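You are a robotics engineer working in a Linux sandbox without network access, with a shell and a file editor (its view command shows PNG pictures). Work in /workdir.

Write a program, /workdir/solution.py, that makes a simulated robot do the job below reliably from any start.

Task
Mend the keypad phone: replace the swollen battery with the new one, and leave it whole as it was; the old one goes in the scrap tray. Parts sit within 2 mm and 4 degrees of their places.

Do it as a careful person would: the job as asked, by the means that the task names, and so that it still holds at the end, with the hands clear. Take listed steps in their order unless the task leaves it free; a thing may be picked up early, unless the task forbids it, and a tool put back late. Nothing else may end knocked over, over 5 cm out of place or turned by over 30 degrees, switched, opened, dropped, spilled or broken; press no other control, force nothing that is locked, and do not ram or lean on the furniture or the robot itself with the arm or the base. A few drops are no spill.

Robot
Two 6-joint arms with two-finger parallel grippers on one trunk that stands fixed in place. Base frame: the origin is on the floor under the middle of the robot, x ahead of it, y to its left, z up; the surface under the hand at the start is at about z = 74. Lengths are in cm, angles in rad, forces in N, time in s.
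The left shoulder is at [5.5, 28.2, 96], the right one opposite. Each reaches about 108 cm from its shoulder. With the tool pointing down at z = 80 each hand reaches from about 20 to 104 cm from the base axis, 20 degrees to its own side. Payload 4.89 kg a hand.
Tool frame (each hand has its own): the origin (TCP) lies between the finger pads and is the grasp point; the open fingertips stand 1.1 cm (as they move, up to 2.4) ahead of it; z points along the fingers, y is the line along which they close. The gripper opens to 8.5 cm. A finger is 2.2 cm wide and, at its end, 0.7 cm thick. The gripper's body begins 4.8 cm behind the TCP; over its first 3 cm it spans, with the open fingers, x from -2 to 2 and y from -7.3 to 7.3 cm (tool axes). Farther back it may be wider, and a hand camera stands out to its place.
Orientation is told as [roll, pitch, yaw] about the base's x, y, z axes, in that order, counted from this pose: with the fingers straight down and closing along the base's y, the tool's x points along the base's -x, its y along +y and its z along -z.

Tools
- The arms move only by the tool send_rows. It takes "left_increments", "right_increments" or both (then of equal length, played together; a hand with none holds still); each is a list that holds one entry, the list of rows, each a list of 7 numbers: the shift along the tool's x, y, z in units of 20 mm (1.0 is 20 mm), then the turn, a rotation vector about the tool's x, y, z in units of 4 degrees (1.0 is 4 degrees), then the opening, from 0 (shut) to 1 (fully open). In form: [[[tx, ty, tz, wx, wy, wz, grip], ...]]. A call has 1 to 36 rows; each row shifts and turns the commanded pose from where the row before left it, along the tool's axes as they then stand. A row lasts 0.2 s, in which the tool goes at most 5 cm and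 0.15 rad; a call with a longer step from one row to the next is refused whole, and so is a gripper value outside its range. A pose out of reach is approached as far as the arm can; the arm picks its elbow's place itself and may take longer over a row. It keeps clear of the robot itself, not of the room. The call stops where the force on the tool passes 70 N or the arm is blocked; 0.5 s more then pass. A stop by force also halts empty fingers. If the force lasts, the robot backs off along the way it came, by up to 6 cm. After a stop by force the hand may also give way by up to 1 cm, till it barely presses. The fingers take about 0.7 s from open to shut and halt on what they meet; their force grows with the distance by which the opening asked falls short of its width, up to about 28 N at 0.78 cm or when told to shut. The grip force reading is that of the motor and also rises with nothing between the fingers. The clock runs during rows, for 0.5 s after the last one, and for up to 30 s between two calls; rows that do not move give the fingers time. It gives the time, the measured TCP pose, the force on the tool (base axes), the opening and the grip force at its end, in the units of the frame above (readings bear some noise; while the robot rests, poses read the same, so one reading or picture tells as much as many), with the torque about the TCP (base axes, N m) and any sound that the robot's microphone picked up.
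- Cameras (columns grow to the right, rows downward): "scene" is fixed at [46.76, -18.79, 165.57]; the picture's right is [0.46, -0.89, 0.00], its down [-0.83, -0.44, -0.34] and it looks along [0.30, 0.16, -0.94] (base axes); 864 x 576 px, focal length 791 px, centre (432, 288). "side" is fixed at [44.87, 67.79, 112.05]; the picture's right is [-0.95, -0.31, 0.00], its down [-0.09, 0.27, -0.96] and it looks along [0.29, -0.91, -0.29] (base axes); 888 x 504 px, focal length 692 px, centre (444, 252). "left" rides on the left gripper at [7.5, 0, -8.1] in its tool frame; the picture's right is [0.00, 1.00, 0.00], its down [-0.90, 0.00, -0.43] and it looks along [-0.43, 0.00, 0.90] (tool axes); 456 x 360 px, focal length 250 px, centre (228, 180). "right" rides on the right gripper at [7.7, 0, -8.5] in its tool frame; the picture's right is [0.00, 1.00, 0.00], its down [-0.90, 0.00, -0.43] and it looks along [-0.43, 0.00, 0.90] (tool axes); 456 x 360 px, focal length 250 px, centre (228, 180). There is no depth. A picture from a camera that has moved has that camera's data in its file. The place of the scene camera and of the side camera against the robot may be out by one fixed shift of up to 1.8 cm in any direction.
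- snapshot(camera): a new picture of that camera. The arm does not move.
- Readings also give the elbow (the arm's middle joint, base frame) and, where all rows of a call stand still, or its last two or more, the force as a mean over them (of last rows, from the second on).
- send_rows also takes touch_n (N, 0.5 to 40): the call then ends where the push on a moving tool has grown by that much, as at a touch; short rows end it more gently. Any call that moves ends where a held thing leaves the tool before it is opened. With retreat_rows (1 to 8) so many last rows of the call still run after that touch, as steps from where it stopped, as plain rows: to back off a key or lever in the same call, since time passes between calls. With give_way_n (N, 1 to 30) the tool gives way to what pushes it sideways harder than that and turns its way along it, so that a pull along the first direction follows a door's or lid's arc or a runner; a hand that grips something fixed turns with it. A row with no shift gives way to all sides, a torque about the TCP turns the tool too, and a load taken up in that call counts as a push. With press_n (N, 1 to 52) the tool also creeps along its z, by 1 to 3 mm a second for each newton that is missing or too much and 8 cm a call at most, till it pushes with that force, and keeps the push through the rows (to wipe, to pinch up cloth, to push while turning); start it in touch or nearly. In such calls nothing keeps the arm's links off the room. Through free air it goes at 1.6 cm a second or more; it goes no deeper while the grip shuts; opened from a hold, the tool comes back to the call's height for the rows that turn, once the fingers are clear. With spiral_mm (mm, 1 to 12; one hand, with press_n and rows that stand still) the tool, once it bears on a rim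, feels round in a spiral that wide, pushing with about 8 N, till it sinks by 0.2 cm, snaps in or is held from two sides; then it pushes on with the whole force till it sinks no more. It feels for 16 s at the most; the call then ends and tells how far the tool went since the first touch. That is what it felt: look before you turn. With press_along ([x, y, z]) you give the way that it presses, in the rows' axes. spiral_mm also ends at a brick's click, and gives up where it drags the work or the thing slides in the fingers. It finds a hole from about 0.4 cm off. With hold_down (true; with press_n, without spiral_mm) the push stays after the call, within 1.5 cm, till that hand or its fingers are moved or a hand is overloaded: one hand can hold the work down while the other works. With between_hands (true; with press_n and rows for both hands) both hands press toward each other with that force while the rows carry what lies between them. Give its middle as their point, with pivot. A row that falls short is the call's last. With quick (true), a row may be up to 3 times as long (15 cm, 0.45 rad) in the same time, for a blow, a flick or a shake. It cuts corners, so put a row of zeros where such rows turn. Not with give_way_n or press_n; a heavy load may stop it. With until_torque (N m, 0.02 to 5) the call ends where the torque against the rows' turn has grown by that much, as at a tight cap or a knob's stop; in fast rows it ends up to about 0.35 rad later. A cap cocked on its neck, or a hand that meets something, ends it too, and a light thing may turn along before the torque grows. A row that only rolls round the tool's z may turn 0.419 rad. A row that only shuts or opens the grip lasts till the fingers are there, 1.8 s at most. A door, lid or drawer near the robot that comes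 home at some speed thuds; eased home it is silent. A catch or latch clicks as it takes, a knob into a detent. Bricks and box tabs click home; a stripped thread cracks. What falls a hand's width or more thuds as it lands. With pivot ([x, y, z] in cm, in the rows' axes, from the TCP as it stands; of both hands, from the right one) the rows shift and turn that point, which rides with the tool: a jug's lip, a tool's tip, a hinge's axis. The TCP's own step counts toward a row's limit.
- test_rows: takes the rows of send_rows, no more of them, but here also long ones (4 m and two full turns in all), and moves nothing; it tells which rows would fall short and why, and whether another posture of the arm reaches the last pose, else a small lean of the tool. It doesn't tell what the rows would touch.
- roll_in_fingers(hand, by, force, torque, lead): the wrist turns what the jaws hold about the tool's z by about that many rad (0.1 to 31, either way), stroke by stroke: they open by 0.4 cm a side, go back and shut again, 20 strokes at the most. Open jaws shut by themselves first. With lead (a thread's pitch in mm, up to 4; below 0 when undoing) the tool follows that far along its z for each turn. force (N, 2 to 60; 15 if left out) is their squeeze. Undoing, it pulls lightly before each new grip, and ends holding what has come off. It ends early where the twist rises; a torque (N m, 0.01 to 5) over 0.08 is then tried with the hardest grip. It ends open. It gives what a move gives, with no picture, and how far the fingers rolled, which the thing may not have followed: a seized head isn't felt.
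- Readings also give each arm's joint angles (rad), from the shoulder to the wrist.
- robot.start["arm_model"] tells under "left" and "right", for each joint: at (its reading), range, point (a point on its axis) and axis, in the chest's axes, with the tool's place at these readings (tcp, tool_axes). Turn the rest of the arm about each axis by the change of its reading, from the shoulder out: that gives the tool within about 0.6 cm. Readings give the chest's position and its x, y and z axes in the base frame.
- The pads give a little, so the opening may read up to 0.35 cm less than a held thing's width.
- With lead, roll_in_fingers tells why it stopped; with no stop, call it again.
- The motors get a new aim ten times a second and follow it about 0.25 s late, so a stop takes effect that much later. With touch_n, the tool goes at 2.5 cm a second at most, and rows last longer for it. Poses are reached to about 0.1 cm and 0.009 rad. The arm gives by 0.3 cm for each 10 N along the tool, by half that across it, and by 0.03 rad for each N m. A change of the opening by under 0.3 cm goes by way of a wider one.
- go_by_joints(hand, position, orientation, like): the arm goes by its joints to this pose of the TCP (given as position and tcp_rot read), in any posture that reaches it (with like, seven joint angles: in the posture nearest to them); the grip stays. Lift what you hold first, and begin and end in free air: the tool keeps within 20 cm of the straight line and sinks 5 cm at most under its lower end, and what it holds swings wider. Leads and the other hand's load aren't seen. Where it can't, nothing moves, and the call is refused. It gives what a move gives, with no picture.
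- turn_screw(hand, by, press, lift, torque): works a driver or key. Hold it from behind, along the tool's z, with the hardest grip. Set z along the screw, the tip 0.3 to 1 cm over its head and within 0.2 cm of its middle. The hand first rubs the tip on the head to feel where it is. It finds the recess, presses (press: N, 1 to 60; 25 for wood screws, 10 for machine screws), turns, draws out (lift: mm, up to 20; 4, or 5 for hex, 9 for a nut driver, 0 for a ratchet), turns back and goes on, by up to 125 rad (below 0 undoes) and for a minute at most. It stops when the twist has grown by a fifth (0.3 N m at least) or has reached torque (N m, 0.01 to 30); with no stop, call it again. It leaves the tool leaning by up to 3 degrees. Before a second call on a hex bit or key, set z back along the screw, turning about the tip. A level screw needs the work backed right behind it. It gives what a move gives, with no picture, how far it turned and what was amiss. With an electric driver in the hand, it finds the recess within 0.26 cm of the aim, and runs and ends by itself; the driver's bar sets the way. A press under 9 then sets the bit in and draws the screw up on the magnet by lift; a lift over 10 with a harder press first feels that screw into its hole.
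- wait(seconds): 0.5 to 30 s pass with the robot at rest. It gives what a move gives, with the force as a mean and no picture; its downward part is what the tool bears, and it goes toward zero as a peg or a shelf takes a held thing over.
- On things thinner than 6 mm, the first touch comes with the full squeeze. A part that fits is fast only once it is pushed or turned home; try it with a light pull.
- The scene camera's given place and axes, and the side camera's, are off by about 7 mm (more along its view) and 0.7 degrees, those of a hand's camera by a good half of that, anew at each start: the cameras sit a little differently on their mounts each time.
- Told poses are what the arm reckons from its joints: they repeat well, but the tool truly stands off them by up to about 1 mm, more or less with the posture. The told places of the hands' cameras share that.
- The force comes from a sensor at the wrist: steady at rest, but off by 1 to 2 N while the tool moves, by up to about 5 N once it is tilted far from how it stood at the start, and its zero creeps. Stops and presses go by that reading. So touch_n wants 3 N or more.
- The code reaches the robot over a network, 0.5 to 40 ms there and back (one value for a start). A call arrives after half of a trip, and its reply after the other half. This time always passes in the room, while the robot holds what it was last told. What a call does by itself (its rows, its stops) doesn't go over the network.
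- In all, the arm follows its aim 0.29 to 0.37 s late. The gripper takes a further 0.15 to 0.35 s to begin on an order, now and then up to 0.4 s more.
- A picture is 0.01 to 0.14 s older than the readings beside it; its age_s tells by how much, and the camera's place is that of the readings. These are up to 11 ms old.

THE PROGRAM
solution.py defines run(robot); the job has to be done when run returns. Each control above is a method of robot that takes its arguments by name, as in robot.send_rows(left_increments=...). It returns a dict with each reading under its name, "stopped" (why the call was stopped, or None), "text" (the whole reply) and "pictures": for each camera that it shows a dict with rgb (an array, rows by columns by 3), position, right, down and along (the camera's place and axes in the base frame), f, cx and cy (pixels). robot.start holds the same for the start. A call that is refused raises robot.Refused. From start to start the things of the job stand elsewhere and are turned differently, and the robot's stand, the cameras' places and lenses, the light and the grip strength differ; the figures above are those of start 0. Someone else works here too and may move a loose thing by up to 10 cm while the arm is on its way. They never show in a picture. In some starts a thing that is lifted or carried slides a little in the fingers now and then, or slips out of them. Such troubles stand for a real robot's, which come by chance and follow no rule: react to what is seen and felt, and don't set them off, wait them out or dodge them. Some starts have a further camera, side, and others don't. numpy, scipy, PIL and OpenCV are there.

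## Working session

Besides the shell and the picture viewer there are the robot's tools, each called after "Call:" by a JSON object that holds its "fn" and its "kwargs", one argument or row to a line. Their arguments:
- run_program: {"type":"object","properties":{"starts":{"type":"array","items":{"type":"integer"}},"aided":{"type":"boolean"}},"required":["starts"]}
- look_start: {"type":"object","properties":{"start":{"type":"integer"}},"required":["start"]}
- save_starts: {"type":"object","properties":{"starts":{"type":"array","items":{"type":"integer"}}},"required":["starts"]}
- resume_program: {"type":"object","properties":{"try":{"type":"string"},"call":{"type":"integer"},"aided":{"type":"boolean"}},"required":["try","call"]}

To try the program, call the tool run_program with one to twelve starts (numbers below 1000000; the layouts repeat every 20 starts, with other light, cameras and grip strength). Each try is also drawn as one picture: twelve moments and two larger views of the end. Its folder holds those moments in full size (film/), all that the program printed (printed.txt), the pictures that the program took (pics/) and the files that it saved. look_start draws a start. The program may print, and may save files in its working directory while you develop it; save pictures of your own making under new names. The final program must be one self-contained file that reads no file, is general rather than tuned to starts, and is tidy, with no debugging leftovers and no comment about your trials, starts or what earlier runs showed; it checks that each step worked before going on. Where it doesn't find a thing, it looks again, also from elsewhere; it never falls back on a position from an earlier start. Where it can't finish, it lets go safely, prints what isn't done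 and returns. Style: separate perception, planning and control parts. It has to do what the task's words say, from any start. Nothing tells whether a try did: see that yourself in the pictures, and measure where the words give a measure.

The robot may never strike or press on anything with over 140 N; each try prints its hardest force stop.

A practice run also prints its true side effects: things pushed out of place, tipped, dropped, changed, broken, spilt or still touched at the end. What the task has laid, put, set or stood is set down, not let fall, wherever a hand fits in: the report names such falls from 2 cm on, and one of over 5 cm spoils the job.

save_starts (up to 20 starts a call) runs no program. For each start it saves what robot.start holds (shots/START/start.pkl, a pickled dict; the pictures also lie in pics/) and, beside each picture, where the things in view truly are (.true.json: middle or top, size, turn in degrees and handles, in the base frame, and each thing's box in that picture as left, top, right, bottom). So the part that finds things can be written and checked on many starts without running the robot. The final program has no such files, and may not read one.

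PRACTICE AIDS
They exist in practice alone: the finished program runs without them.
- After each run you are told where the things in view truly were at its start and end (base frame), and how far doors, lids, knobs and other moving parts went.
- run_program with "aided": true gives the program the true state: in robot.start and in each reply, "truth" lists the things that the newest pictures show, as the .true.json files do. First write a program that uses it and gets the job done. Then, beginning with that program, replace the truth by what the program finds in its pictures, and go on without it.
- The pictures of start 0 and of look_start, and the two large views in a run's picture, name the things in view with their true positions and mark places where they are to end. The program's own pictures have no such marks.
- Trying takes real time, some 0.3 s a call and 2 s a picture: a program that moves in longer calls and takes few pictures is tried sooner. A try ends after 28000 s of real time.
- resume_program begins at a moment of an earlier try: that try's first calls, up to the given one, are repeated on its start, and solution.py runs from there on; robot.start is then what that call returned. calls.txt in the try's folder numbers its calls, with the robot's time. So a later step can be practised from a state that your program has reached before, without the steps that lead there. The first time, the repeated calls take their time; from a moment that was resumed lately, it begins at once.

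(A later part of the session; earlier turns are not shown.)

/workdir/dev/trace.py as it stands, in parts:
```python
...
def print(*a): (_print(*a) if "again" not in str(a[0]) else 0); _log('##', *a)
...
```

Call:
{"fn": "run_program", "kwargs": {
  "starts": [113,114,115,116,117,118,119,120,121,122,123,124]
}}

```text
start 113: the program ran to its end; ended at 211 s after 123 calls; force stops 0; side effects: none; picture: runs/078_start113/film.png
truly, at the start (base frame, cm): keypad phone middle [76.0, -0.6, 75.0], turned -98.0 degrees; new battery middle [65.1, 16.3, 75.6], turned -117.0 degrees; yellow back cover middle [75.8, -1.9, 75.5], turned -98.0 degrees; scrap top [77.5, -17.0, 74.4], turned -90.0 degrees; nose piece middle [61.2, 30.0, 75.6], turned -90.0 degrees; scrap tray middle [77.5, -17.0, 75.2], turned -90.0 degrees; battery board middle [65.1, 16.3, 74.6], turned -117.0 degrees; ball bearing middle [61.2, 37.0, 75.5], turned -90.0 degrees; collet middle [67.5, 30.0, 75.1], turned -90.0 degrees; chuck body middle [67.5, 37.0, 75.4], turned -90.0 degrees; grey parts board middle [71.0, 33.5, 75.4], turned -90.0 degrees; knurled chuck nut middle [74.0, 33.5, 75.3], turned -90.0 degrees; tool housing middle [80.5, 30.0, 79.0], turned -90.0 degrees; winding rod middle [80.6, 36.9, 79.2], turned -90.0 degrees; leaflet middle [97.3, -6.9, 87.3], turned -85.0 degrees
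truly, at the end (base frame, cm): keypad phone middle [77.5, 6.5, 75.0], turned -96.0 degrees; new battery middle [77.4, 5.1, 75.3], turned -96.0 degrees; yellow back cover middle [77.3, 5.1, 75.5], turned -96.0 degrees; swollen battery middle [77.6, -17.0, 74.7], turned 91.0 degrees; scrap top [77.5, -17.0, 74.4], turned -90.0 degrees; ball bearing middle [61.2, 37.0, 75.5], turned -90.0 degrees; nose piece middle [61.2, 30.0, 75.6], turned -90.0 degrees; chuck body middle [67.5, 37.0, 75.4], turned -90.0 degrees; grey parts board middle [71.0, 63.5, 74.6], turned -90.0 degrees; collet middle [67.5, 30.0, 75.1], turned -90.0 degrees; grey parts board middle [71.0, 33.5, 75.4], turned -90.0 degrees; knurled chuck nut middle [74.0, 33.5, 75.3], turned -90.0 degrees; winding rod middle [80.6, 36.9, 79.2], turned -90.0 degrees; gearbox middle [80.5, 60.0, 76.6], turned -90.0 degrees
The phone has its new battery and is closed; the old one is in the scrap tray.

start 114: the program ran to its end; ended at 215 s after 125 calls; force stops 0; side effects: none; picture: runs/078_start114/film.png
truly, at the start (base frame, cm): keypad phone middle [77.4, 2.9, 75.0], turned -126.0 degrees; new battery middle [69.5, 20.7, 75.6], turned -103.0 degrees; yellow back cover middle [76.5, 1.7, 75.5], turned -126.0 degrees; scrap top [77.5, -12.0, 74.4], turned -90.0 degrees; nose piece middle [61.2, 35.0, 75.6], turned -90.0 degrees; battery board middle [69.5, 20.7, 74.6], turned -103.0 degrees; ball bearing middle [61.2, 42.0, 75.5], turned -90.0 degrees; chuck body middle [67.5, 42.0, 75.4], turned -90.0 degrees; grey parts board middle [71.0, 38.5, 75.4], turned -90.0 degrees; scrap tray middle [77.5, -12.0, 75.2], turned -90.0 degrees; tool housing middle [80.5, 35.0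, 79.0], turned -90.0 degrees; knurled chuck nut middle [74.0, 38.5, 75.3], turned -90.0 degrees; winding rod middle [80.6, 41.9, 79.2], turned -90.0 degrees; cleaned phone frame middle [81.0, -57.3, 75.7], turned -90.0 degrees
truly, at the end (base frame, cm): keypad phone middle [77.4, 3.0, 75.0], turned -125.0 degrees; new battery middle [76.7, 1.8, 75.3], turned -125.0 degrees; yellow back cover middle [76.6, 1.9, 75.5], turned -124.0 degrees; swollen battery middle [77.4, -12.0, 74.7], turned 90.0 degrees; scrap top [77.5, -12.0, 74.4], turned -90.0 degrees; ball bearing middle [61.2, 42.0, 75.5], turned -90.0 degrees; nose piece middle [61.2, 35.0, 75.6], turned -90.0 degrees; chuck body middle [67.5, 42.0, 75.4], turned -90.0 degrees; grey parts board middle [71.0, 38.5, 75.4], turned -90.0 degrees; grey parts board middle [71.0, 68.5, 74.6], turned -90.0 degrees; knurled chuck nut middle [74.0, 38.5, 75.3], turned -90.0 degrees; winding rod middle [80.6, 41.9, 79.2], turned -90.0 degrees; cleaned phone frame middle [81.0, -57.3, 75.7], turned -90.0 degrees
The phone has its new battery and is closed; the old one is in the scrap tray.

start 115: the program ran to its end; ended at 208 s after 121 calls; force stops 0; side effects: none; picture: runs/078_start115/film.png
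truly, at the start (base frame, cm): keypad phone middle [58.2, -9.8, 75.0], turned -159.0 degrees; new battery middle [63.6, 9.1, 75.6], turned -122.0 degrees; yellow back cover middle [56.9, -10.3, 75.5], turned -159.0 degrees; scrap top [62.5, -22.0, 74.4], turned -90.0 degrees; tool housing middle [65.5, 25.0, 79.0], turned -90.0 degrees; winding rod middle [65.6, 31.9, 79.2], turned -90.0 degrees; knurled chuck nut middle [59.0, 28.5, 75.3], turned -90.0 degrees; battery board middle [63.6, 9.1, 74.6], turned -122.0 degrees; collet middle [52.5, 25.0, 75.1], turned -90.0 degrees; scrap tray middle [62.5, -22.0, 75.2], turned -90.0 degrees; grey parts board middle [56.0, 28.5, 75.4], turned -90.0 degrees; nose piece middle [46.2, 25.0, 75.6], turned -90.0 degrees; chuck body middle [52.5, 32.0, 75.4], turned -90.0 degrees; ball bearing middle [46.2, 32.0, 75.5], turned -90.0 degrees; leaflet middle [83.4, 43.5, 87.3], turned -90.0 degrees; cleaned phone frame middle [66.0, -67.3, 75.7], turned -90.0 degrees
truly, at the end (base frame, cm): keypad phone middle [58.4, -9.5, 75.0], turned -157.0 degrees; new battery middle [57.1, -10.1, 75.3], turned -157.0 degrees; yellow back cover middle [57.1, -10.1, 75.5], turned -157.0 degrees; swollen battery middle [62.5, -22.1, 74.7], turned 90.0 degrees; scrap top [62.5, -22.0, 74.4], turned -90.0 degrees; grey parts board middle [56.0, 58.5, 74.6], turned -90.0 degrees; ball bearing middle [46.2, 32.0, 75.5], turned -90.0 degrees; gearbox middle [65.5, 55.0, 76.6], turned -90.0 degrees; chuck body middle [52.5, 32.0, 75.4], turned -90.0 degrees; scrap tray middle [62.5, -22.0, 75.2], turned -90.0 degrees; winding rod middle [65.6, 31.9, 79.2], turned -90.0 degrees; nose piece middle [46.2, 25.0, 75.6], turned -90.0 degrees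; grey parts board middle [56.0, 28.5, 75.4], turned -90.0 degrees; knurled chuck nut middle [59.0, 28.5, 75.3], turned -90.0 degrees; collet middle [52.5, 25.0, 75.1], turned -90.0 degrees; cleaned phone frame middle [66.0, -67.3, 75.7], turned -90.0 degrees
The phone has its new battery and is closed; the old one is in the scrap tray.

start 116: the program ran to its end; ended at 261 s after 152 calls; force stops 0; side effects: none; picture: runs/078_start116/film.png
truly, at the start (base frame, cm): keypad phone middle [66.4, 3.3, 75.0], turned -104.0 degrees; new battery middle [78.6, 12.5, 75.6], turned -58.0 degrees; yellow back cover middle [66.0, 2.0, 75.5], turned -104.0 degrees; scrap top [77.5, -22.0, 74.4], turned -90.0 degrees; nose piece middle [61.2, 25.0, 75.6], turned -90.0 degrees; collet middle [67.5, 25.0, 75.1], turned -90.0 degrees; ball bearing middle [61.2, 32.0, 75.5], turned -90.0 degrees; chuck body middle [67.5, 32.0, 75.4], turned -90.0 degrees; grey parts board middle [71.0, 28.5, 75.4], turned -90.0 degrees; tool housing middle [80.5, 25.0, 79.0], turned -90.0 degrees; knurled chuck nut middle [74.0, 28.5, 75.3], turned -90.0 degrees; winding rod middle [80.6, 31.9, 79.2], turned -90.0 degrees; battery board middle [78.6, 12.5, 74.6], turned -58.0 degrees; scrap tray middle [77.5, -22.0, 75.2], turned -90.0 degrees
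truly, at the end (base frame, cm): keypad phone middle [66.3, 3.5, 75.0], turned -104.0 degrees; new battery middle [66.0, 2.1, 75.3], turned -104.0 degrees; battery seal middle [66.0, 2.1, 75.4], turned -104.0 degrees; yellow back cover middle [66.0, 2.1, 75.5], turned -104.0 degrees; swollen battery middle [77.3, -21.9, 74.7], turned 90.0 degrees; scrap top [77.5, -22.0, 74.4], turned -90.0 degrees; ball bearing middle [61.2, 32.0, 75.5], turned -90.0 degrees; grey parts board middle [71.0, 58.5, 74.6], turned -90.0 degrees; chuck body middle [67.5, 32.0, 75.4], turned -90.0 degrees; nose piece middle [61.2, 25.0, 75.6], turned -90.0 degrees; scrap tray middle [77.5, -22.0, 75.2], turned -90.0 degrees; collet middle [67.5, 25.0, 75.1], turned -90.0 degrees; gearbox middle [80.5, 55.0, 76.6], turned -90.0 degrees; grey parts board middle [71.0, 28.5, 75.4], turned -90.0 degrees
Trying again: the hand was stopped while it carried the seal.
The phone has its new battery and is closed; the old one is in the scrap tray.

start 117: the program ran to its end; ended at 229 s after 129 calls; force stops 0; side effects: none; picture: runs/078_start117/film.png
truly, at the start (base frame, cm): keypad phone middle [47.5, 14.7, 75.0], turned -91.0 degrees; new battery middle [61.1, 14.9, 75.6], turned -119.0 degrees; yellow back cover middle [47.4, 13.3, 75.5], turned -91.0 degrees; scrap top [62.5, -17.0, 74.4], turned -90.0 degrees; winding rod middle [65.6, 36.9, 79.2], turned -90.0 degrees; tool housing middle [65.5, 30.0, 79.0], turned -90.0 degrees; scrap tray middle [62.5, -17.0, 75.2], turned -90.0 degrees; knurled chuck nut middle [59.0, 33.5, 75.3], turned -90.0 degrees; leaflet middle [85.8, -6.5, 87.3], turned -76.0 degrees; chuck body middle [52.5, 37.0, 75.4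], turned -90.0 degrees; grey parts board middle [56.0, 33.5, 75.4], turned -90.0 degrees; ball bearing middle [46.2, 37.0, 75.5], turned -90.0 degrees; nose piece middle [46.2, 30.0, 75.6], turned -90.0 degrees; leaflet middle [83.4, 48.5, 87.3], turned -90.0 degrees; gearbox middle [65.5, 60.0, 76.6], turned -90.0 degrees; battery board middle [61.1, 14.9, 74.6], turned -119.0 degrees
truly, at the end (base frame, cm): keypad phone middle [47.5, 14.6, 75.0], turned -91.0 degrees; new battery middle [47.5, 13.2, 75.3], turned -91.0 degrees; yellow back cover middle [47.5, 13.2, 75.5], turned -91.0 degrees; swollen battery middle [62.6, -17.0, 74.7], turned 90.0 degrees; scrap top [62.5, -17.0, 74.4], turned -90.0 degrees; ball bearing middle [46.2, 37.0, 75.5], turned -90.0 degrees; chuck body middle [52.5, 37.0, 75.4], turned -90.0 degrees; grey parts board middle [56.0, 63.5, 74.6], turned -90.0 degrees; winding rod middle [65.6, 36.9, 79.2], turned -90.0 degrees; nose piece middle [46.2, 30.0, 75.6], turned -90.0 degrees; gearbox middle [65.5, 60.0, 76.6], turned -90.0 degrees; grey parts board middle [56.0, 33.5, 75.4], turned -90.0 degrees; knurled chuck nut middle [59.0, 33.5, 75.3], turned -90.0 degrees; cleaned phone frame middle [66.0, -62.3, 75.7], turned -90.0 degrees; tool housing middle [65.5, 30.0, 79.0], turned -90.0 degrees; scrap tray middle [62.5, -17.0, 75.2], turned -90.0 degrees
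The phone has its new battery and is closed; the old one is in the scrap tray.

start 118: the program ran to its end; ended at 208 s after 121 calls; force stops 0; side effects: none; picture: runs/078_start118/film.png
truly, at the start (base frame, cm): keypad phone middle [67.7, 1.6, 75.0], turned -109.0 degrees; new battery middle [64.9, 16.6, 75.6], turned -92.0 degrees; yellow back cover middle [67.2, 0.2, 75.5], turned -109.0 degrees; scrap top [72.5, -17.0, 74.4], turned -90.0 degrees; tool housing middle [75.5, 30.0, 79.0], turned -90.0 degrees; collet middle [62.5, 30.0, 75.1], turned -90.0 degrees; nose piece middle [56.2, 30.0, 75.6], turned -90.0 degrees; battery board middle [64.9, 16.6, 74.6], turned -92.0 degrees; winding rod middle [75.6, 36.9, 79.2], turned -90.0 degrees; knurled chuck nut middle [69.0, 33.5, 75.3], turned -90.0 degrees; grey parts board middle [66.0, 33.5, 75.4], turned -90.0 degrees; chuck body middle [62.5, 37.0, 75.4], turned -90.0 degrees; ball bearing middle [56.2, 37.0, 75.5], turned -90.0 degrees; scrap tray middle [72.5, -17.0, 75.2], turned -90.0 degrees
truly, at the end (base frame, cm): keypad phone middle [67.6, 1.7, 75.0], turned -110.0 degrees; new battery middle [67.1, 0.4, 75.3], turned -110.0 degrees; yellow back cover middle [67.2, 0.4, 75.5], turned -110.0 degrees; swollen battery middle [72.4, -16.9, 74.7], turned 90.0 degrees; scrap top [72.5, -17.0, 74.4], turned -90.0 degrees; ball bearing middle [56.2, 37.0, 75.5], turned -90.0 degrees; chuck body middle [62.5, 37.0, 75.4], turned -90.0 degrees; nose piece middle [56.2, 30.0, 75.6], turned -90.0 degrees; grey parts board middle [66.0, 63.5, 74.6], turned -90.0 degrees; collet middle [62.5, 30.0, 75.1], turned -90.0 degrees; grey parts board middle [66.0, 33.5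, 75.4], turned -90.0 degrees; knurled chuck nut middle [69.0, 33.5, 75.3], turned -90.0 degrees; winding rod middle [75.6, 36.9, 79.2], turned -90.0 degrees; gearbox middle [75.5, 60.0, 76.6], turned -90.0 degrees; cleaned phone frame middle [76.0, -62.3, 75.7], turned -90.0 degrees; scrap tray middle [72.5, -17.0, 75.2], turned -90.0 degrees
The phone has its new battery and is closed; the old one is in the scrap tray.

start 119: the program ran to its end; ended at 225 s after 125 calls; force stops 0; side effects: none; picture: runs/078_start119/film.png
truly, at the start (base frame, cm): keypad phone middle [65.7, -10.3, 75.0], turned -141.0 degrees; new battery middle [59.1, 5.2, 75.6], turned -119.0 degrees; yellow back cover middle [64.6, -11.2, 75.5], turned -141.0 degrees; scrap top [67.5, -27.0, 74.4], turned -90.0 degrees; scrap tray middle [67.5, -27.0, 75.2], turned -90.0 degrees; tool housing middle [70.5, 20.0, 79.0], turned -90.0 degrees; winding rod middle [70.6, 26.9, 79.2], turned -90.0 degrees; collet middle [57.5, 20.0, 75.1], turned -90.0 degrees; knurled chuck nut middle [64.0, 23.5, 75.3], turned -90.0 degrees; nose piece middle [51.2, 20.0, 75.6], turned -90.0 degrees; chuck body middle [57.5, 27.0, 75.4], turned -90.0 degrees; grey parts board middle [61.0, 23.5, 75.4], turned -90.0 degrees; ball bearing middle [51.2, 27.0, 75.5], turned -90.0 degrees; battery board middle [59.1, 5.2, 74.6], turned -119.0 degrees; leaflet middle [90.1, -18.1, 87.3], turned -77.0 degrees; leaflet middle [88.4, 38.5, 87.3], turned -90.0 degrees
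truly, at the end (base frame, cm): keypad phone middle [70.7, -12.0, 75.0], turned -141.0 degrees; new battery middle [69.6, -12.9, 75.3], turned -141.0 degrees; yellow back cover middle [69.6, -12.9, 75.5], turned -142.0 degrees; swollen battery middle [67.5, -27.0, 74.7], turned 90.0 degrees; scrap top [67.5, -27.0, 74.4], turned -90.0 degrees; grey parts board middle [61.0, 53.5, 74.6], turned -90.0 degrees; scrap tray middle [67.5, -27.0, 75.2], turned -90.0 degrees; gearbox middle [70.5, 50.0, 76.6], turned -90.0 degrees; ball bearing middle [51.2, 27.0, 75.5], turned -90.0 degrees; chuck body middle [57.5, 27.0, 75.4], turned -90.0 degrees; nose piece middle [51.2, 20.0, 75.6], turned -90.0 degrees; winding rod middle [70.6, 26.9, 79.2], turned -90.0 degrees; grey parts board middle [61.0, 23.5, 75.4], turned -90.0 degrees; knurled chuck nut middle [64.0, 23.5, 75.3], turned -90.0 degrees; collet middle [57.5, 20.0, 75.1], turned -90.0 degrees
The phone has its new battery and is closed; the old one is in the scrap tray.

start 120: the program ran to its end; ended at 212 s after 121 calls; force stops 0; side effects: none; picture: runs/078_start120/film.png
truly, at the start (base frame, cm): keypad phone middle [70.4, -7.8, 75.0], turned -107.0 degrees; new battery middle [75.0, 8.5, 75.6], turned -95.0 degrees; yellow back cover middle [70.0, -9.2, 75.5], turned -107.0 degrees; scrap top [77.5, -27.0, 74.4], turned -90.0 degrees; nose piece middle [61.2, 20.0, 75.6], turned -90.0 degrees; collet middle [67.5, 20.0, 75.1], turned -90.0 degrees; ball bearing middle [61.2, 27.0, 75.5], turned -90.0 degrees; tool housing middle [80.5, 20.0, 79.0], turned -90.0 degrees; chuck body middle [67.5, 27.0, 75.4], turned -90.0 degrees; knurled chuck nut middle [74.0,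 23.5, 75.3], turned -90.0 degrees; grey parts board middle [71.0, 23.5, 75.4], turned -90.0 degrees; winding rod middle [80.6, 26.9, 79.2], turned -90.0 degrees; battery board middle [75.0, 8.5, 74.6], turned -95.0 degrees; scrap tray middle [77.5, -27.0, 75.2], turned -90.0 degrees; leaflet middle [98.4, 38.5, 87.3], turned -90.0 degrees; gearbox middle [80.5, 50.0, 76.6], turned -90.0 degrees
truly, at the end (base frame, cm): keypad phone middle [70.1, -7.3, 75.0], turned -107.0 degrees; new battery middle [69.6, -8.7, 75.3], turned -107.0 degrees; yellow back cover middle [69.7, -8.7, 75.5], turned -107.0 degrees; swollen battery middle [77.6, -27.0, 74.7], turned 90.0 degrees; scrap top [77.5, -27.0, 74.4], turned -90.0 degrees; grey parts board middle [71.0, 53.5, 74.6], turned -90.0 degrees; ball bearing middle [61.2, 27.0, 75.5], turned -90.0 degrees; scrap tray middle [77.5, -27.0, 75.2], turned -90.0 degrees; chuck body middle [67.5, 27.0, 75.4], turned -90.0 degrees; gearbox middle [80.5, 50.0, 76.6], turned -90.0 degrees; nose piece middle [61.2, 20.0, 75.6], turned -90.0 degrees
The phone has its new battery and is closed; the old one is in the scrap tray.

start 121: the program ran to its end; ended at 208 s after 121 calls; force stops 0; side effects: none; picture: runs/078_start121/film.png
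truly, at the start (base frame, cm): keypad phone middle [64.8, -8.1, 75.0], turned -67.0 degrees; new battery middle [63.9, 8.8, 75.6], turned -108.0 degrees; yellow back cover middle [65.4, -9.4, 75.5], turned -67.0 degrees; scrap top [72.5, -22.0, 74.4], turned -90.0 degrees; scrap tray middle [72.5, -22.0, 75.2], turned -90.0 degrees; nose piece middle [56.2, 25.0, 75.6], turned -90.0 degrees; battery board middle [63.9, 8.8, 74.6], turned -108.0 degrees; ball bearing middle [56.2, 32.0, 75.5], turned -90.0 degrees; tool housing middle [75.5, 25.0, 79.0], turned -90.0 degrees; chuck body middle [62.5, 32.0, 75.4], turned -90.0 degrees; grey parts board middle [66.0, 28.5, 75.4], turned -90.0 degrees; knurled chuck nut middle [69.0, 28.5, 75.3], turned -90.0 degrees; winding rod middle [75.6, 31.9, 79.2], turned -90.0 degrees; cleaned phone frame middle [76.0, -67.3, 75.7], turned -90.0 degrees; replacement screen middle [83.8, -67.3, 75.4], turned -90.0 degrees
truly, at the end (base frame, cm): keypad phone middle [64.7, -7.9, 75.0], turned -67.0 degrees; new battery middle [65.3, -9.2, 75.3], turned -67.0 degrees; yellow back cover middle [65.3, -9.2, 75.5], turned -67.0 degrees; swollen battery middle [72.4, -21.9, 74.7], turned 90.0 degrees; scrap top [72.5, -22.0, 74.4], turned -90.0 degrees; ball bearing middle [56.2, 32.0, 75.5], turned -90.0 degrees; grey parts board middle [66.0, 58.5, 74.6], turned -90.0 degrees; chuck body middle [62.5, 32.0, 75.4], turned -90.0 degrees; nose piece middle [56.2, 25.0, 75.6], turned -90.0 degrees; gearbox middle [75.5, 55.0, 76.6], turned -90.0 degrees; scrap tray middle [72.5, -22.0, 75.2], turned -90.0 degrees; grey parts board middle [66.0, 28.5, 75.4], turned -90.0 degrees; knurled chuck nut middle [69.0, 28.5, 75.3],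 turned -90.0 degrees; winding rod middle [75.6, 31.9, 79.2], turned -90.0 degrees
The phone has its new battery and is closed; the old one is in the scrap tray.

start 122: the program ran to its end; ended at 258 s after 141 calls; force stops 0; side effects: none; picture: runs/078_start122/film.png
truly, at the start (base frame, cm): keypad phone middle [73.6, 3.0, 75.0], turned -120.0 degrees; new battery middle [77.2, 19.8, 75.6], turned -119.0 degrees; yellow back cover middle [72.9, 1.8, 75.5], turned -120.0 degrees; scrap top [77.5, -12.0, 74.4], turned -90.0 degrees; nose piece middle [61.2, 35.0, 75.6], turned -90.0 degrees; collet middle [67.5, 35.0, 75.1], turned -90.0 degrees; scrap tray middle [77.5, -12.0, 75.2], turned -90.0 degrees; tool housing middle [80.5, 35.0, 79.0], turned -90.0 degrees; ball bearing middle [61.2, 42.0, 75.5], turned -90.0 degrees; battery board middle [77.2, 19.8, 74.6], turned -119.0 degrees; grey parts board middle [71.0, 38.5, 75.4], turned -90.0 degrees; chuck body middle [67.5, 42.0, 75.4], turned -90.0 degrees; knurled chuck nut middle [74.0, 38.5, 75.3], turned -90.0 degrees; winding rod middle [80.6, 41.9, 79.2], turned -90.0 degrees; cleaned phone frame middle [81.0, -57.3, 75.7], turned -90.0 degrees
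truly, at the end (base frame, cm): keypad phone middle [73.8, 3.0, 75.0], turned -120.0 degrees; new battery middle [73.1, 1.8, 75.3], turned -120.0 degrees; yellow back cover middle [73.1, 1.8, 75.5], turned -121.0 degrees; swollen battery middle [77.6, -12.2, 74.7], turned 90.0 degrees; scrap top [77.5, -12.0, 74.4], turned -90.0 degrees; ball bearing middle [61.2, 42.0, 75.5], turned -90.0 degrees; nose piece middle [61.2, 35.0, 75.6], turned -90.0 degrees; chuck body middle [67.5, 42.0, 75.4], turned -90.0 degrees; collet middle [67.5, 35.0, 75.1], turned -90.0 degrees; grey parts board middle [71.0, 38.5, 75.4], turned -90.0 degrees; grey parts board middle [71.0, 68.5, 74.6], turned -90.0 degrees; knurled chuck nut middle [74.0, 38.5, 75.3], turned -90.0 degrees; cleaned phone frame middle [81.0, -57.3, 75.7], turned -90.0 degrees; winding rod middle [80.6, 41.9, 79.2], turned -90.0 degrees
The phone has its new battery and is closed; the old one is in the scrap tray.

start 123: the program ran to its end; ended at 237 s after 135 calls; force stops 0; side effects: none; picture: runs/078_start123/film.png
truly, at the start (base frame, cm): keypad phone middle [68.8, -3.9, 75.0], turned -117.0 degrees; new battery middle [62.9, 10.6, 75.6], turned -71.0 degrees; yellow back cover middle [68.1, -5.1, 75.5], turned -117.0 degrees; scrap top [72.5, -22.0, 74.4], turned -90.0 degrees; nose piece middle [56.2, 25.0, 75.6], turned -90.0 degrees; tool housing middle [75.5, 25.0, 79.0], turned -90.0 degrees; ball bearing middle [56.2, 32.0, 75.5], turned -90.0 degrees; chuck body middle [62.5, 32.0, 75.4], turned -90.0 degrees; knurled chuck nut middle [69.0, 28.5, 75.3], turned -90.0 degrees; winding rod middle [75.6, 31.9, 79.2], turned -90.0 degrees; grey parts board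 middle [66.0, 28.5, 75.4], turned -90.0 degrees; battery board middle [62.9, 10.6, 74.6], turned -71.0 degrees; scrap tray middle [72.5, -22.0, 75.2], turned -90.0 degrees; cleaned phone frame middle [76.0, -67.3, 75.7], turned -90.0 degrees
truly, at the end (base frame, cm): keypad phone middle [68.7, -3.9, 75.0], turned -118.0 degrees; new battery middle [68.0, -5.1, 75.3], turned -118.0 degrees; yellow back cover middle [68.0, -5.1, 75.5], turned -118.0 degrees; swollen battery middle [72.4, -22.0, 74.7], turned 90.0 degrees; scrap top [72.5, -22.0, 74.4], turned -90.0 degrees; ball bearing middle [56.2, 32.0, 75.5], turned -90.0 degrees; grey parts board middle [66.0, 58.5, 74.6], turned -90.0 degrees; chuck body middle [62.5, 32.0, 75.4], turned -90.0 degrees; nose piece middle [56.2, 25.0, 75.6], turned -90.0 degrees; gearbox middle [75.5, 55.0, 76.6], turned -90.0 degrees; scrap tray middle [72.5, -22.0, 75.2], turned -90.0 degrees; grey parts board middle [66.0, 28.5, 75.4], turned -90.0 degrees; knurled chuck nut middle [69.0, 28.5, 75.3], turned -90.0 degrees; winding rod middle [75.6, 31.9, 79.2], turned -90.0 degrees; cleaned phone frame middle [76.0, -67.3, 75.7], turned -90.0 degrees
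The phone has its new battery and is closed; the old one is in the scrap tray.

start 124: the program ran to its end; ended at 209 s after 121 calls; force stops 0; side effects: none; picture: runs/078_start124/film.png
truly, at the start (base frame, cm): keypad phone middle [79.9, -10.8, 75.0], turned -79.0 degrees; new battery middle [74.3, 3.4, 75.6], turned -104.0 degrees; yellow back cover middle [80.2, -12.2, 75.5], turned -79.0 degrees; scrap top [77.5, -27.0, 74.4], turned -90.0 degrees; nose piece middle [61.2, 20.0, 75.6], turned -90.0 degrees; collet middle [67.5, 20.0, 75.1], turned -90.0 degrees; ball bearing middle [61.2, 27.0, 75.5], turned -90.0 degrees; chuck body middle [67.5, 27.0, 75.4], turned -90.0 degrees; grey parts board middle [71.0, 23.5, 75.4], turned -90.0 degrees; knurled chuck nut middle [74.0, 23.5, 75.3], turned -90.0 degrees; tool housing middle [80.5, 20.0, 79.0], turned -90.0 degrees; winding rod middle [80.6, 26.9, 79.2], turned -90.0 degrees; battery board middle [74.3, 3.4, 74.6], turned -104.0 degrees; scrap tray middle [77.5, -27.0, 75.2], turned -90.0 degrees
truly, at the end (base frame, cm): keypad phone middle [79.8, -10.3, 75.0], turned -79.0 degrees; new battery middle [80.1, -11.6, 75.3], turned -79.0 degrees; yellow back cover middle [80.1, -11.7, 75.5], turned -79.0 degrees; swollen battery middle [77.5, -27.0, 74.7], turned 90.0 degrees; scrap top [77.5, -27.0, 74.4], turned -90.0 degrees; grey parts board middle [71.0, 53.5, 74.6], turned -90.0 degrees; ball bearing middle [61.2, 27.0, 75.5], turned -90.0 degrees; scrap tray middle [77.5, -27.0, 75.2], turned -90.0 degrees; chuck body middle [67.5, 27.0, 75.4], turned -90.0 degrees; gearbox middle [80.5, 50.0, 76.6], turned -90.0 degrees; nose piece middle [61.2, 20.0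, 75.6], turned -90.0 degrees
The phone has its new battery and is closed; the old one is in the scrap tray.
```

View /workdir/runs/078_start116/film.png

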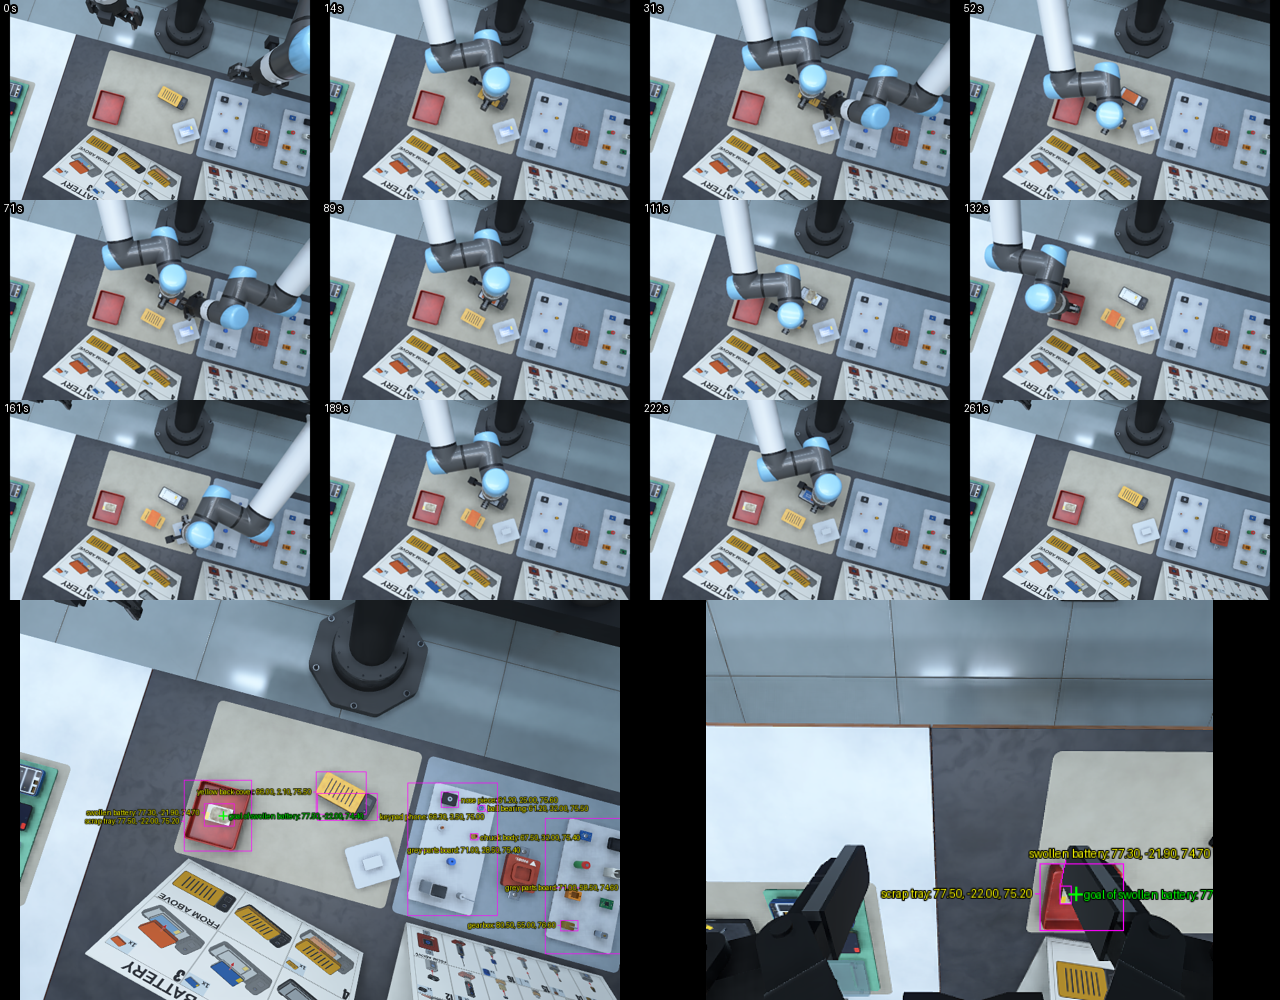

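```bash
cd /workdir && ls runs/078_start116 runs/078_start116/film; ls runs/078_start116/pics | grep png | tr '\n' ' '
```

```text
runs/078_start116:
calls.txt
film
film.png
pics
printed.txt
solution.py

runs/078_start116/film:
00_0s.png
01_14s.png
02_31s.png
03_52s.png
04_71s.png
05_89s.png
06_111s.png
07_132s.png
08_161s.png
09_189s.png
10_222s.png
11_261s.png
000_left.png 000_right.png 000_scene.png 000_side.png 002_scene.png 004_right.png 010_right.png 012_right.png 015_right.png 017_right.png 020_right.png 025_right.png 042_right.png 044_right.png 049_right.png 064_right.png 072_right.png 083_right.png 086_right.png 091_right.png 098_right.png 100_right.png 104_left.png 106_left.png 109_left.png 111_left.png 113_left.png 125_right.png 129_right.png 136_right.png 139_right.png 151_right.png 156_right.png 162_right.png 168_right.png 170_right.png 174_right.png 181_right.png 
```

```bash
cd /workdir && cat > dev/ends.py <<'EOF'
import sys, glob, cv2, numpy as np
ims=[]
for d in sorted(glob.glob(f'runs/{sys.argv[1]}_start*'), key=lambda s:int(s.split('start')[-1])):
    f=sorted(glob.glob(d+'/pics/*_right.png')+glob.glob(d+'/pics/*_left.png'), key=lambda s:int(s.split('/')[-1].split('_')[0]))[-1]
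    im=cv2.imread(f)[20:320,118:338]; cv2.putText(im,d.split('start')[-1],(3,16),0,0.6,(0,0,255),2); ims.append(im)
while len(ims)%6: ims.append(np.zeros_like(ims[0]))
cv2.imwrite('/tmp/a.png',np.vstack([np.hstack(ims[i:i+6]) for i in range(0,len(ims),6)]))
EOF
python3 dev/ends.py 078; cat > dev/endm.py <<'EOF'
import math
rows={113:((77.5,6.5,-96),(77.4,5.1,-96),(77.3,5.1,-96)),114:((77.4,3.0,-125),(76.7,1.8,-125),(76.6,1.9,-124)),115:((58.4,-9.5,-157),(57.1,-10.1,-157),(57.1,-10.1,-157)),116:((66.3,3.5,-104),(66.0,2.1,-104),(66.0,2.1,-104)),117:((47.5,14.6,-91),(47.5,13.2,-91),(47.5,13.2,-91)),118:((67.6,1.7,-110),(67.1,0.4,-110),(67.2,0.4,-110)),119:((70.7,-12.0,-141),(69.6,-12.9,-141),(69.6,-12.9,-142)),120:((70.1,-7.3,-107),(69.6,-8.7,-107),(69.7,-8.7,-107)),121:((64.7,-7.9,-67),(65.3,-9.2,-67),(65.3,-9.2,-67)),122:((73.8,3.0,-120),(73.1,1.8,-120),(73.1,1.8,-121)),123:((68.7,-3.9,-118),(68.0,-5.1,-118),(68.0,-5.1,-118)),124:((79.8,-10.3,-79),(80.1,-11.6,-79),(80.1,-11.7,-79))}
for s,(p,*parts) in rows.items():
    bx,by=p[0]+1.4*math.cos(math.radians(p[2])),p[1]+1.4*math.sin(math.radians(p[2]))
    print(s,[f'{10*math.hypot(q[0]-bx,q[1]-by):.1f} mm {q[2]-p[2]} deg' for q in parts])
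EOF
python3 dev/endm.py
```

```text
113 ['0.5 mm 0 deg', '0.5 mm 0 deg']
114 ['1.2 mm 0 deg', '0.5 mm 1 deg']
115 ['0.5 mm 0 deg', '0.5 mm 0 deg']
116 ['0.6 mm 0 deg', '0.6 mm 0 deg']
117 ['0.2 mm 0 deg', '0.2 mm 0 deg']
118 ['0.3 mm 0 deg', '0.8 mm 0 deg']
119 ['0.2 mm 0 deg', '0.2 mm -1 deg']
120 ['1.1 mm 0 deg', '0.6 mm 0 deg']
121 ['0.5 mm 0 deg', '0.5 mm 0 deg']
122 ['0.1 mm 0 deg', '0.1 mm -1 deg']
123 ['0.6 mm 0 deg', '0.6 mm 0 deg']
124 ['0.8 mm 0 deg', '0.4 mm 0 deg']
```

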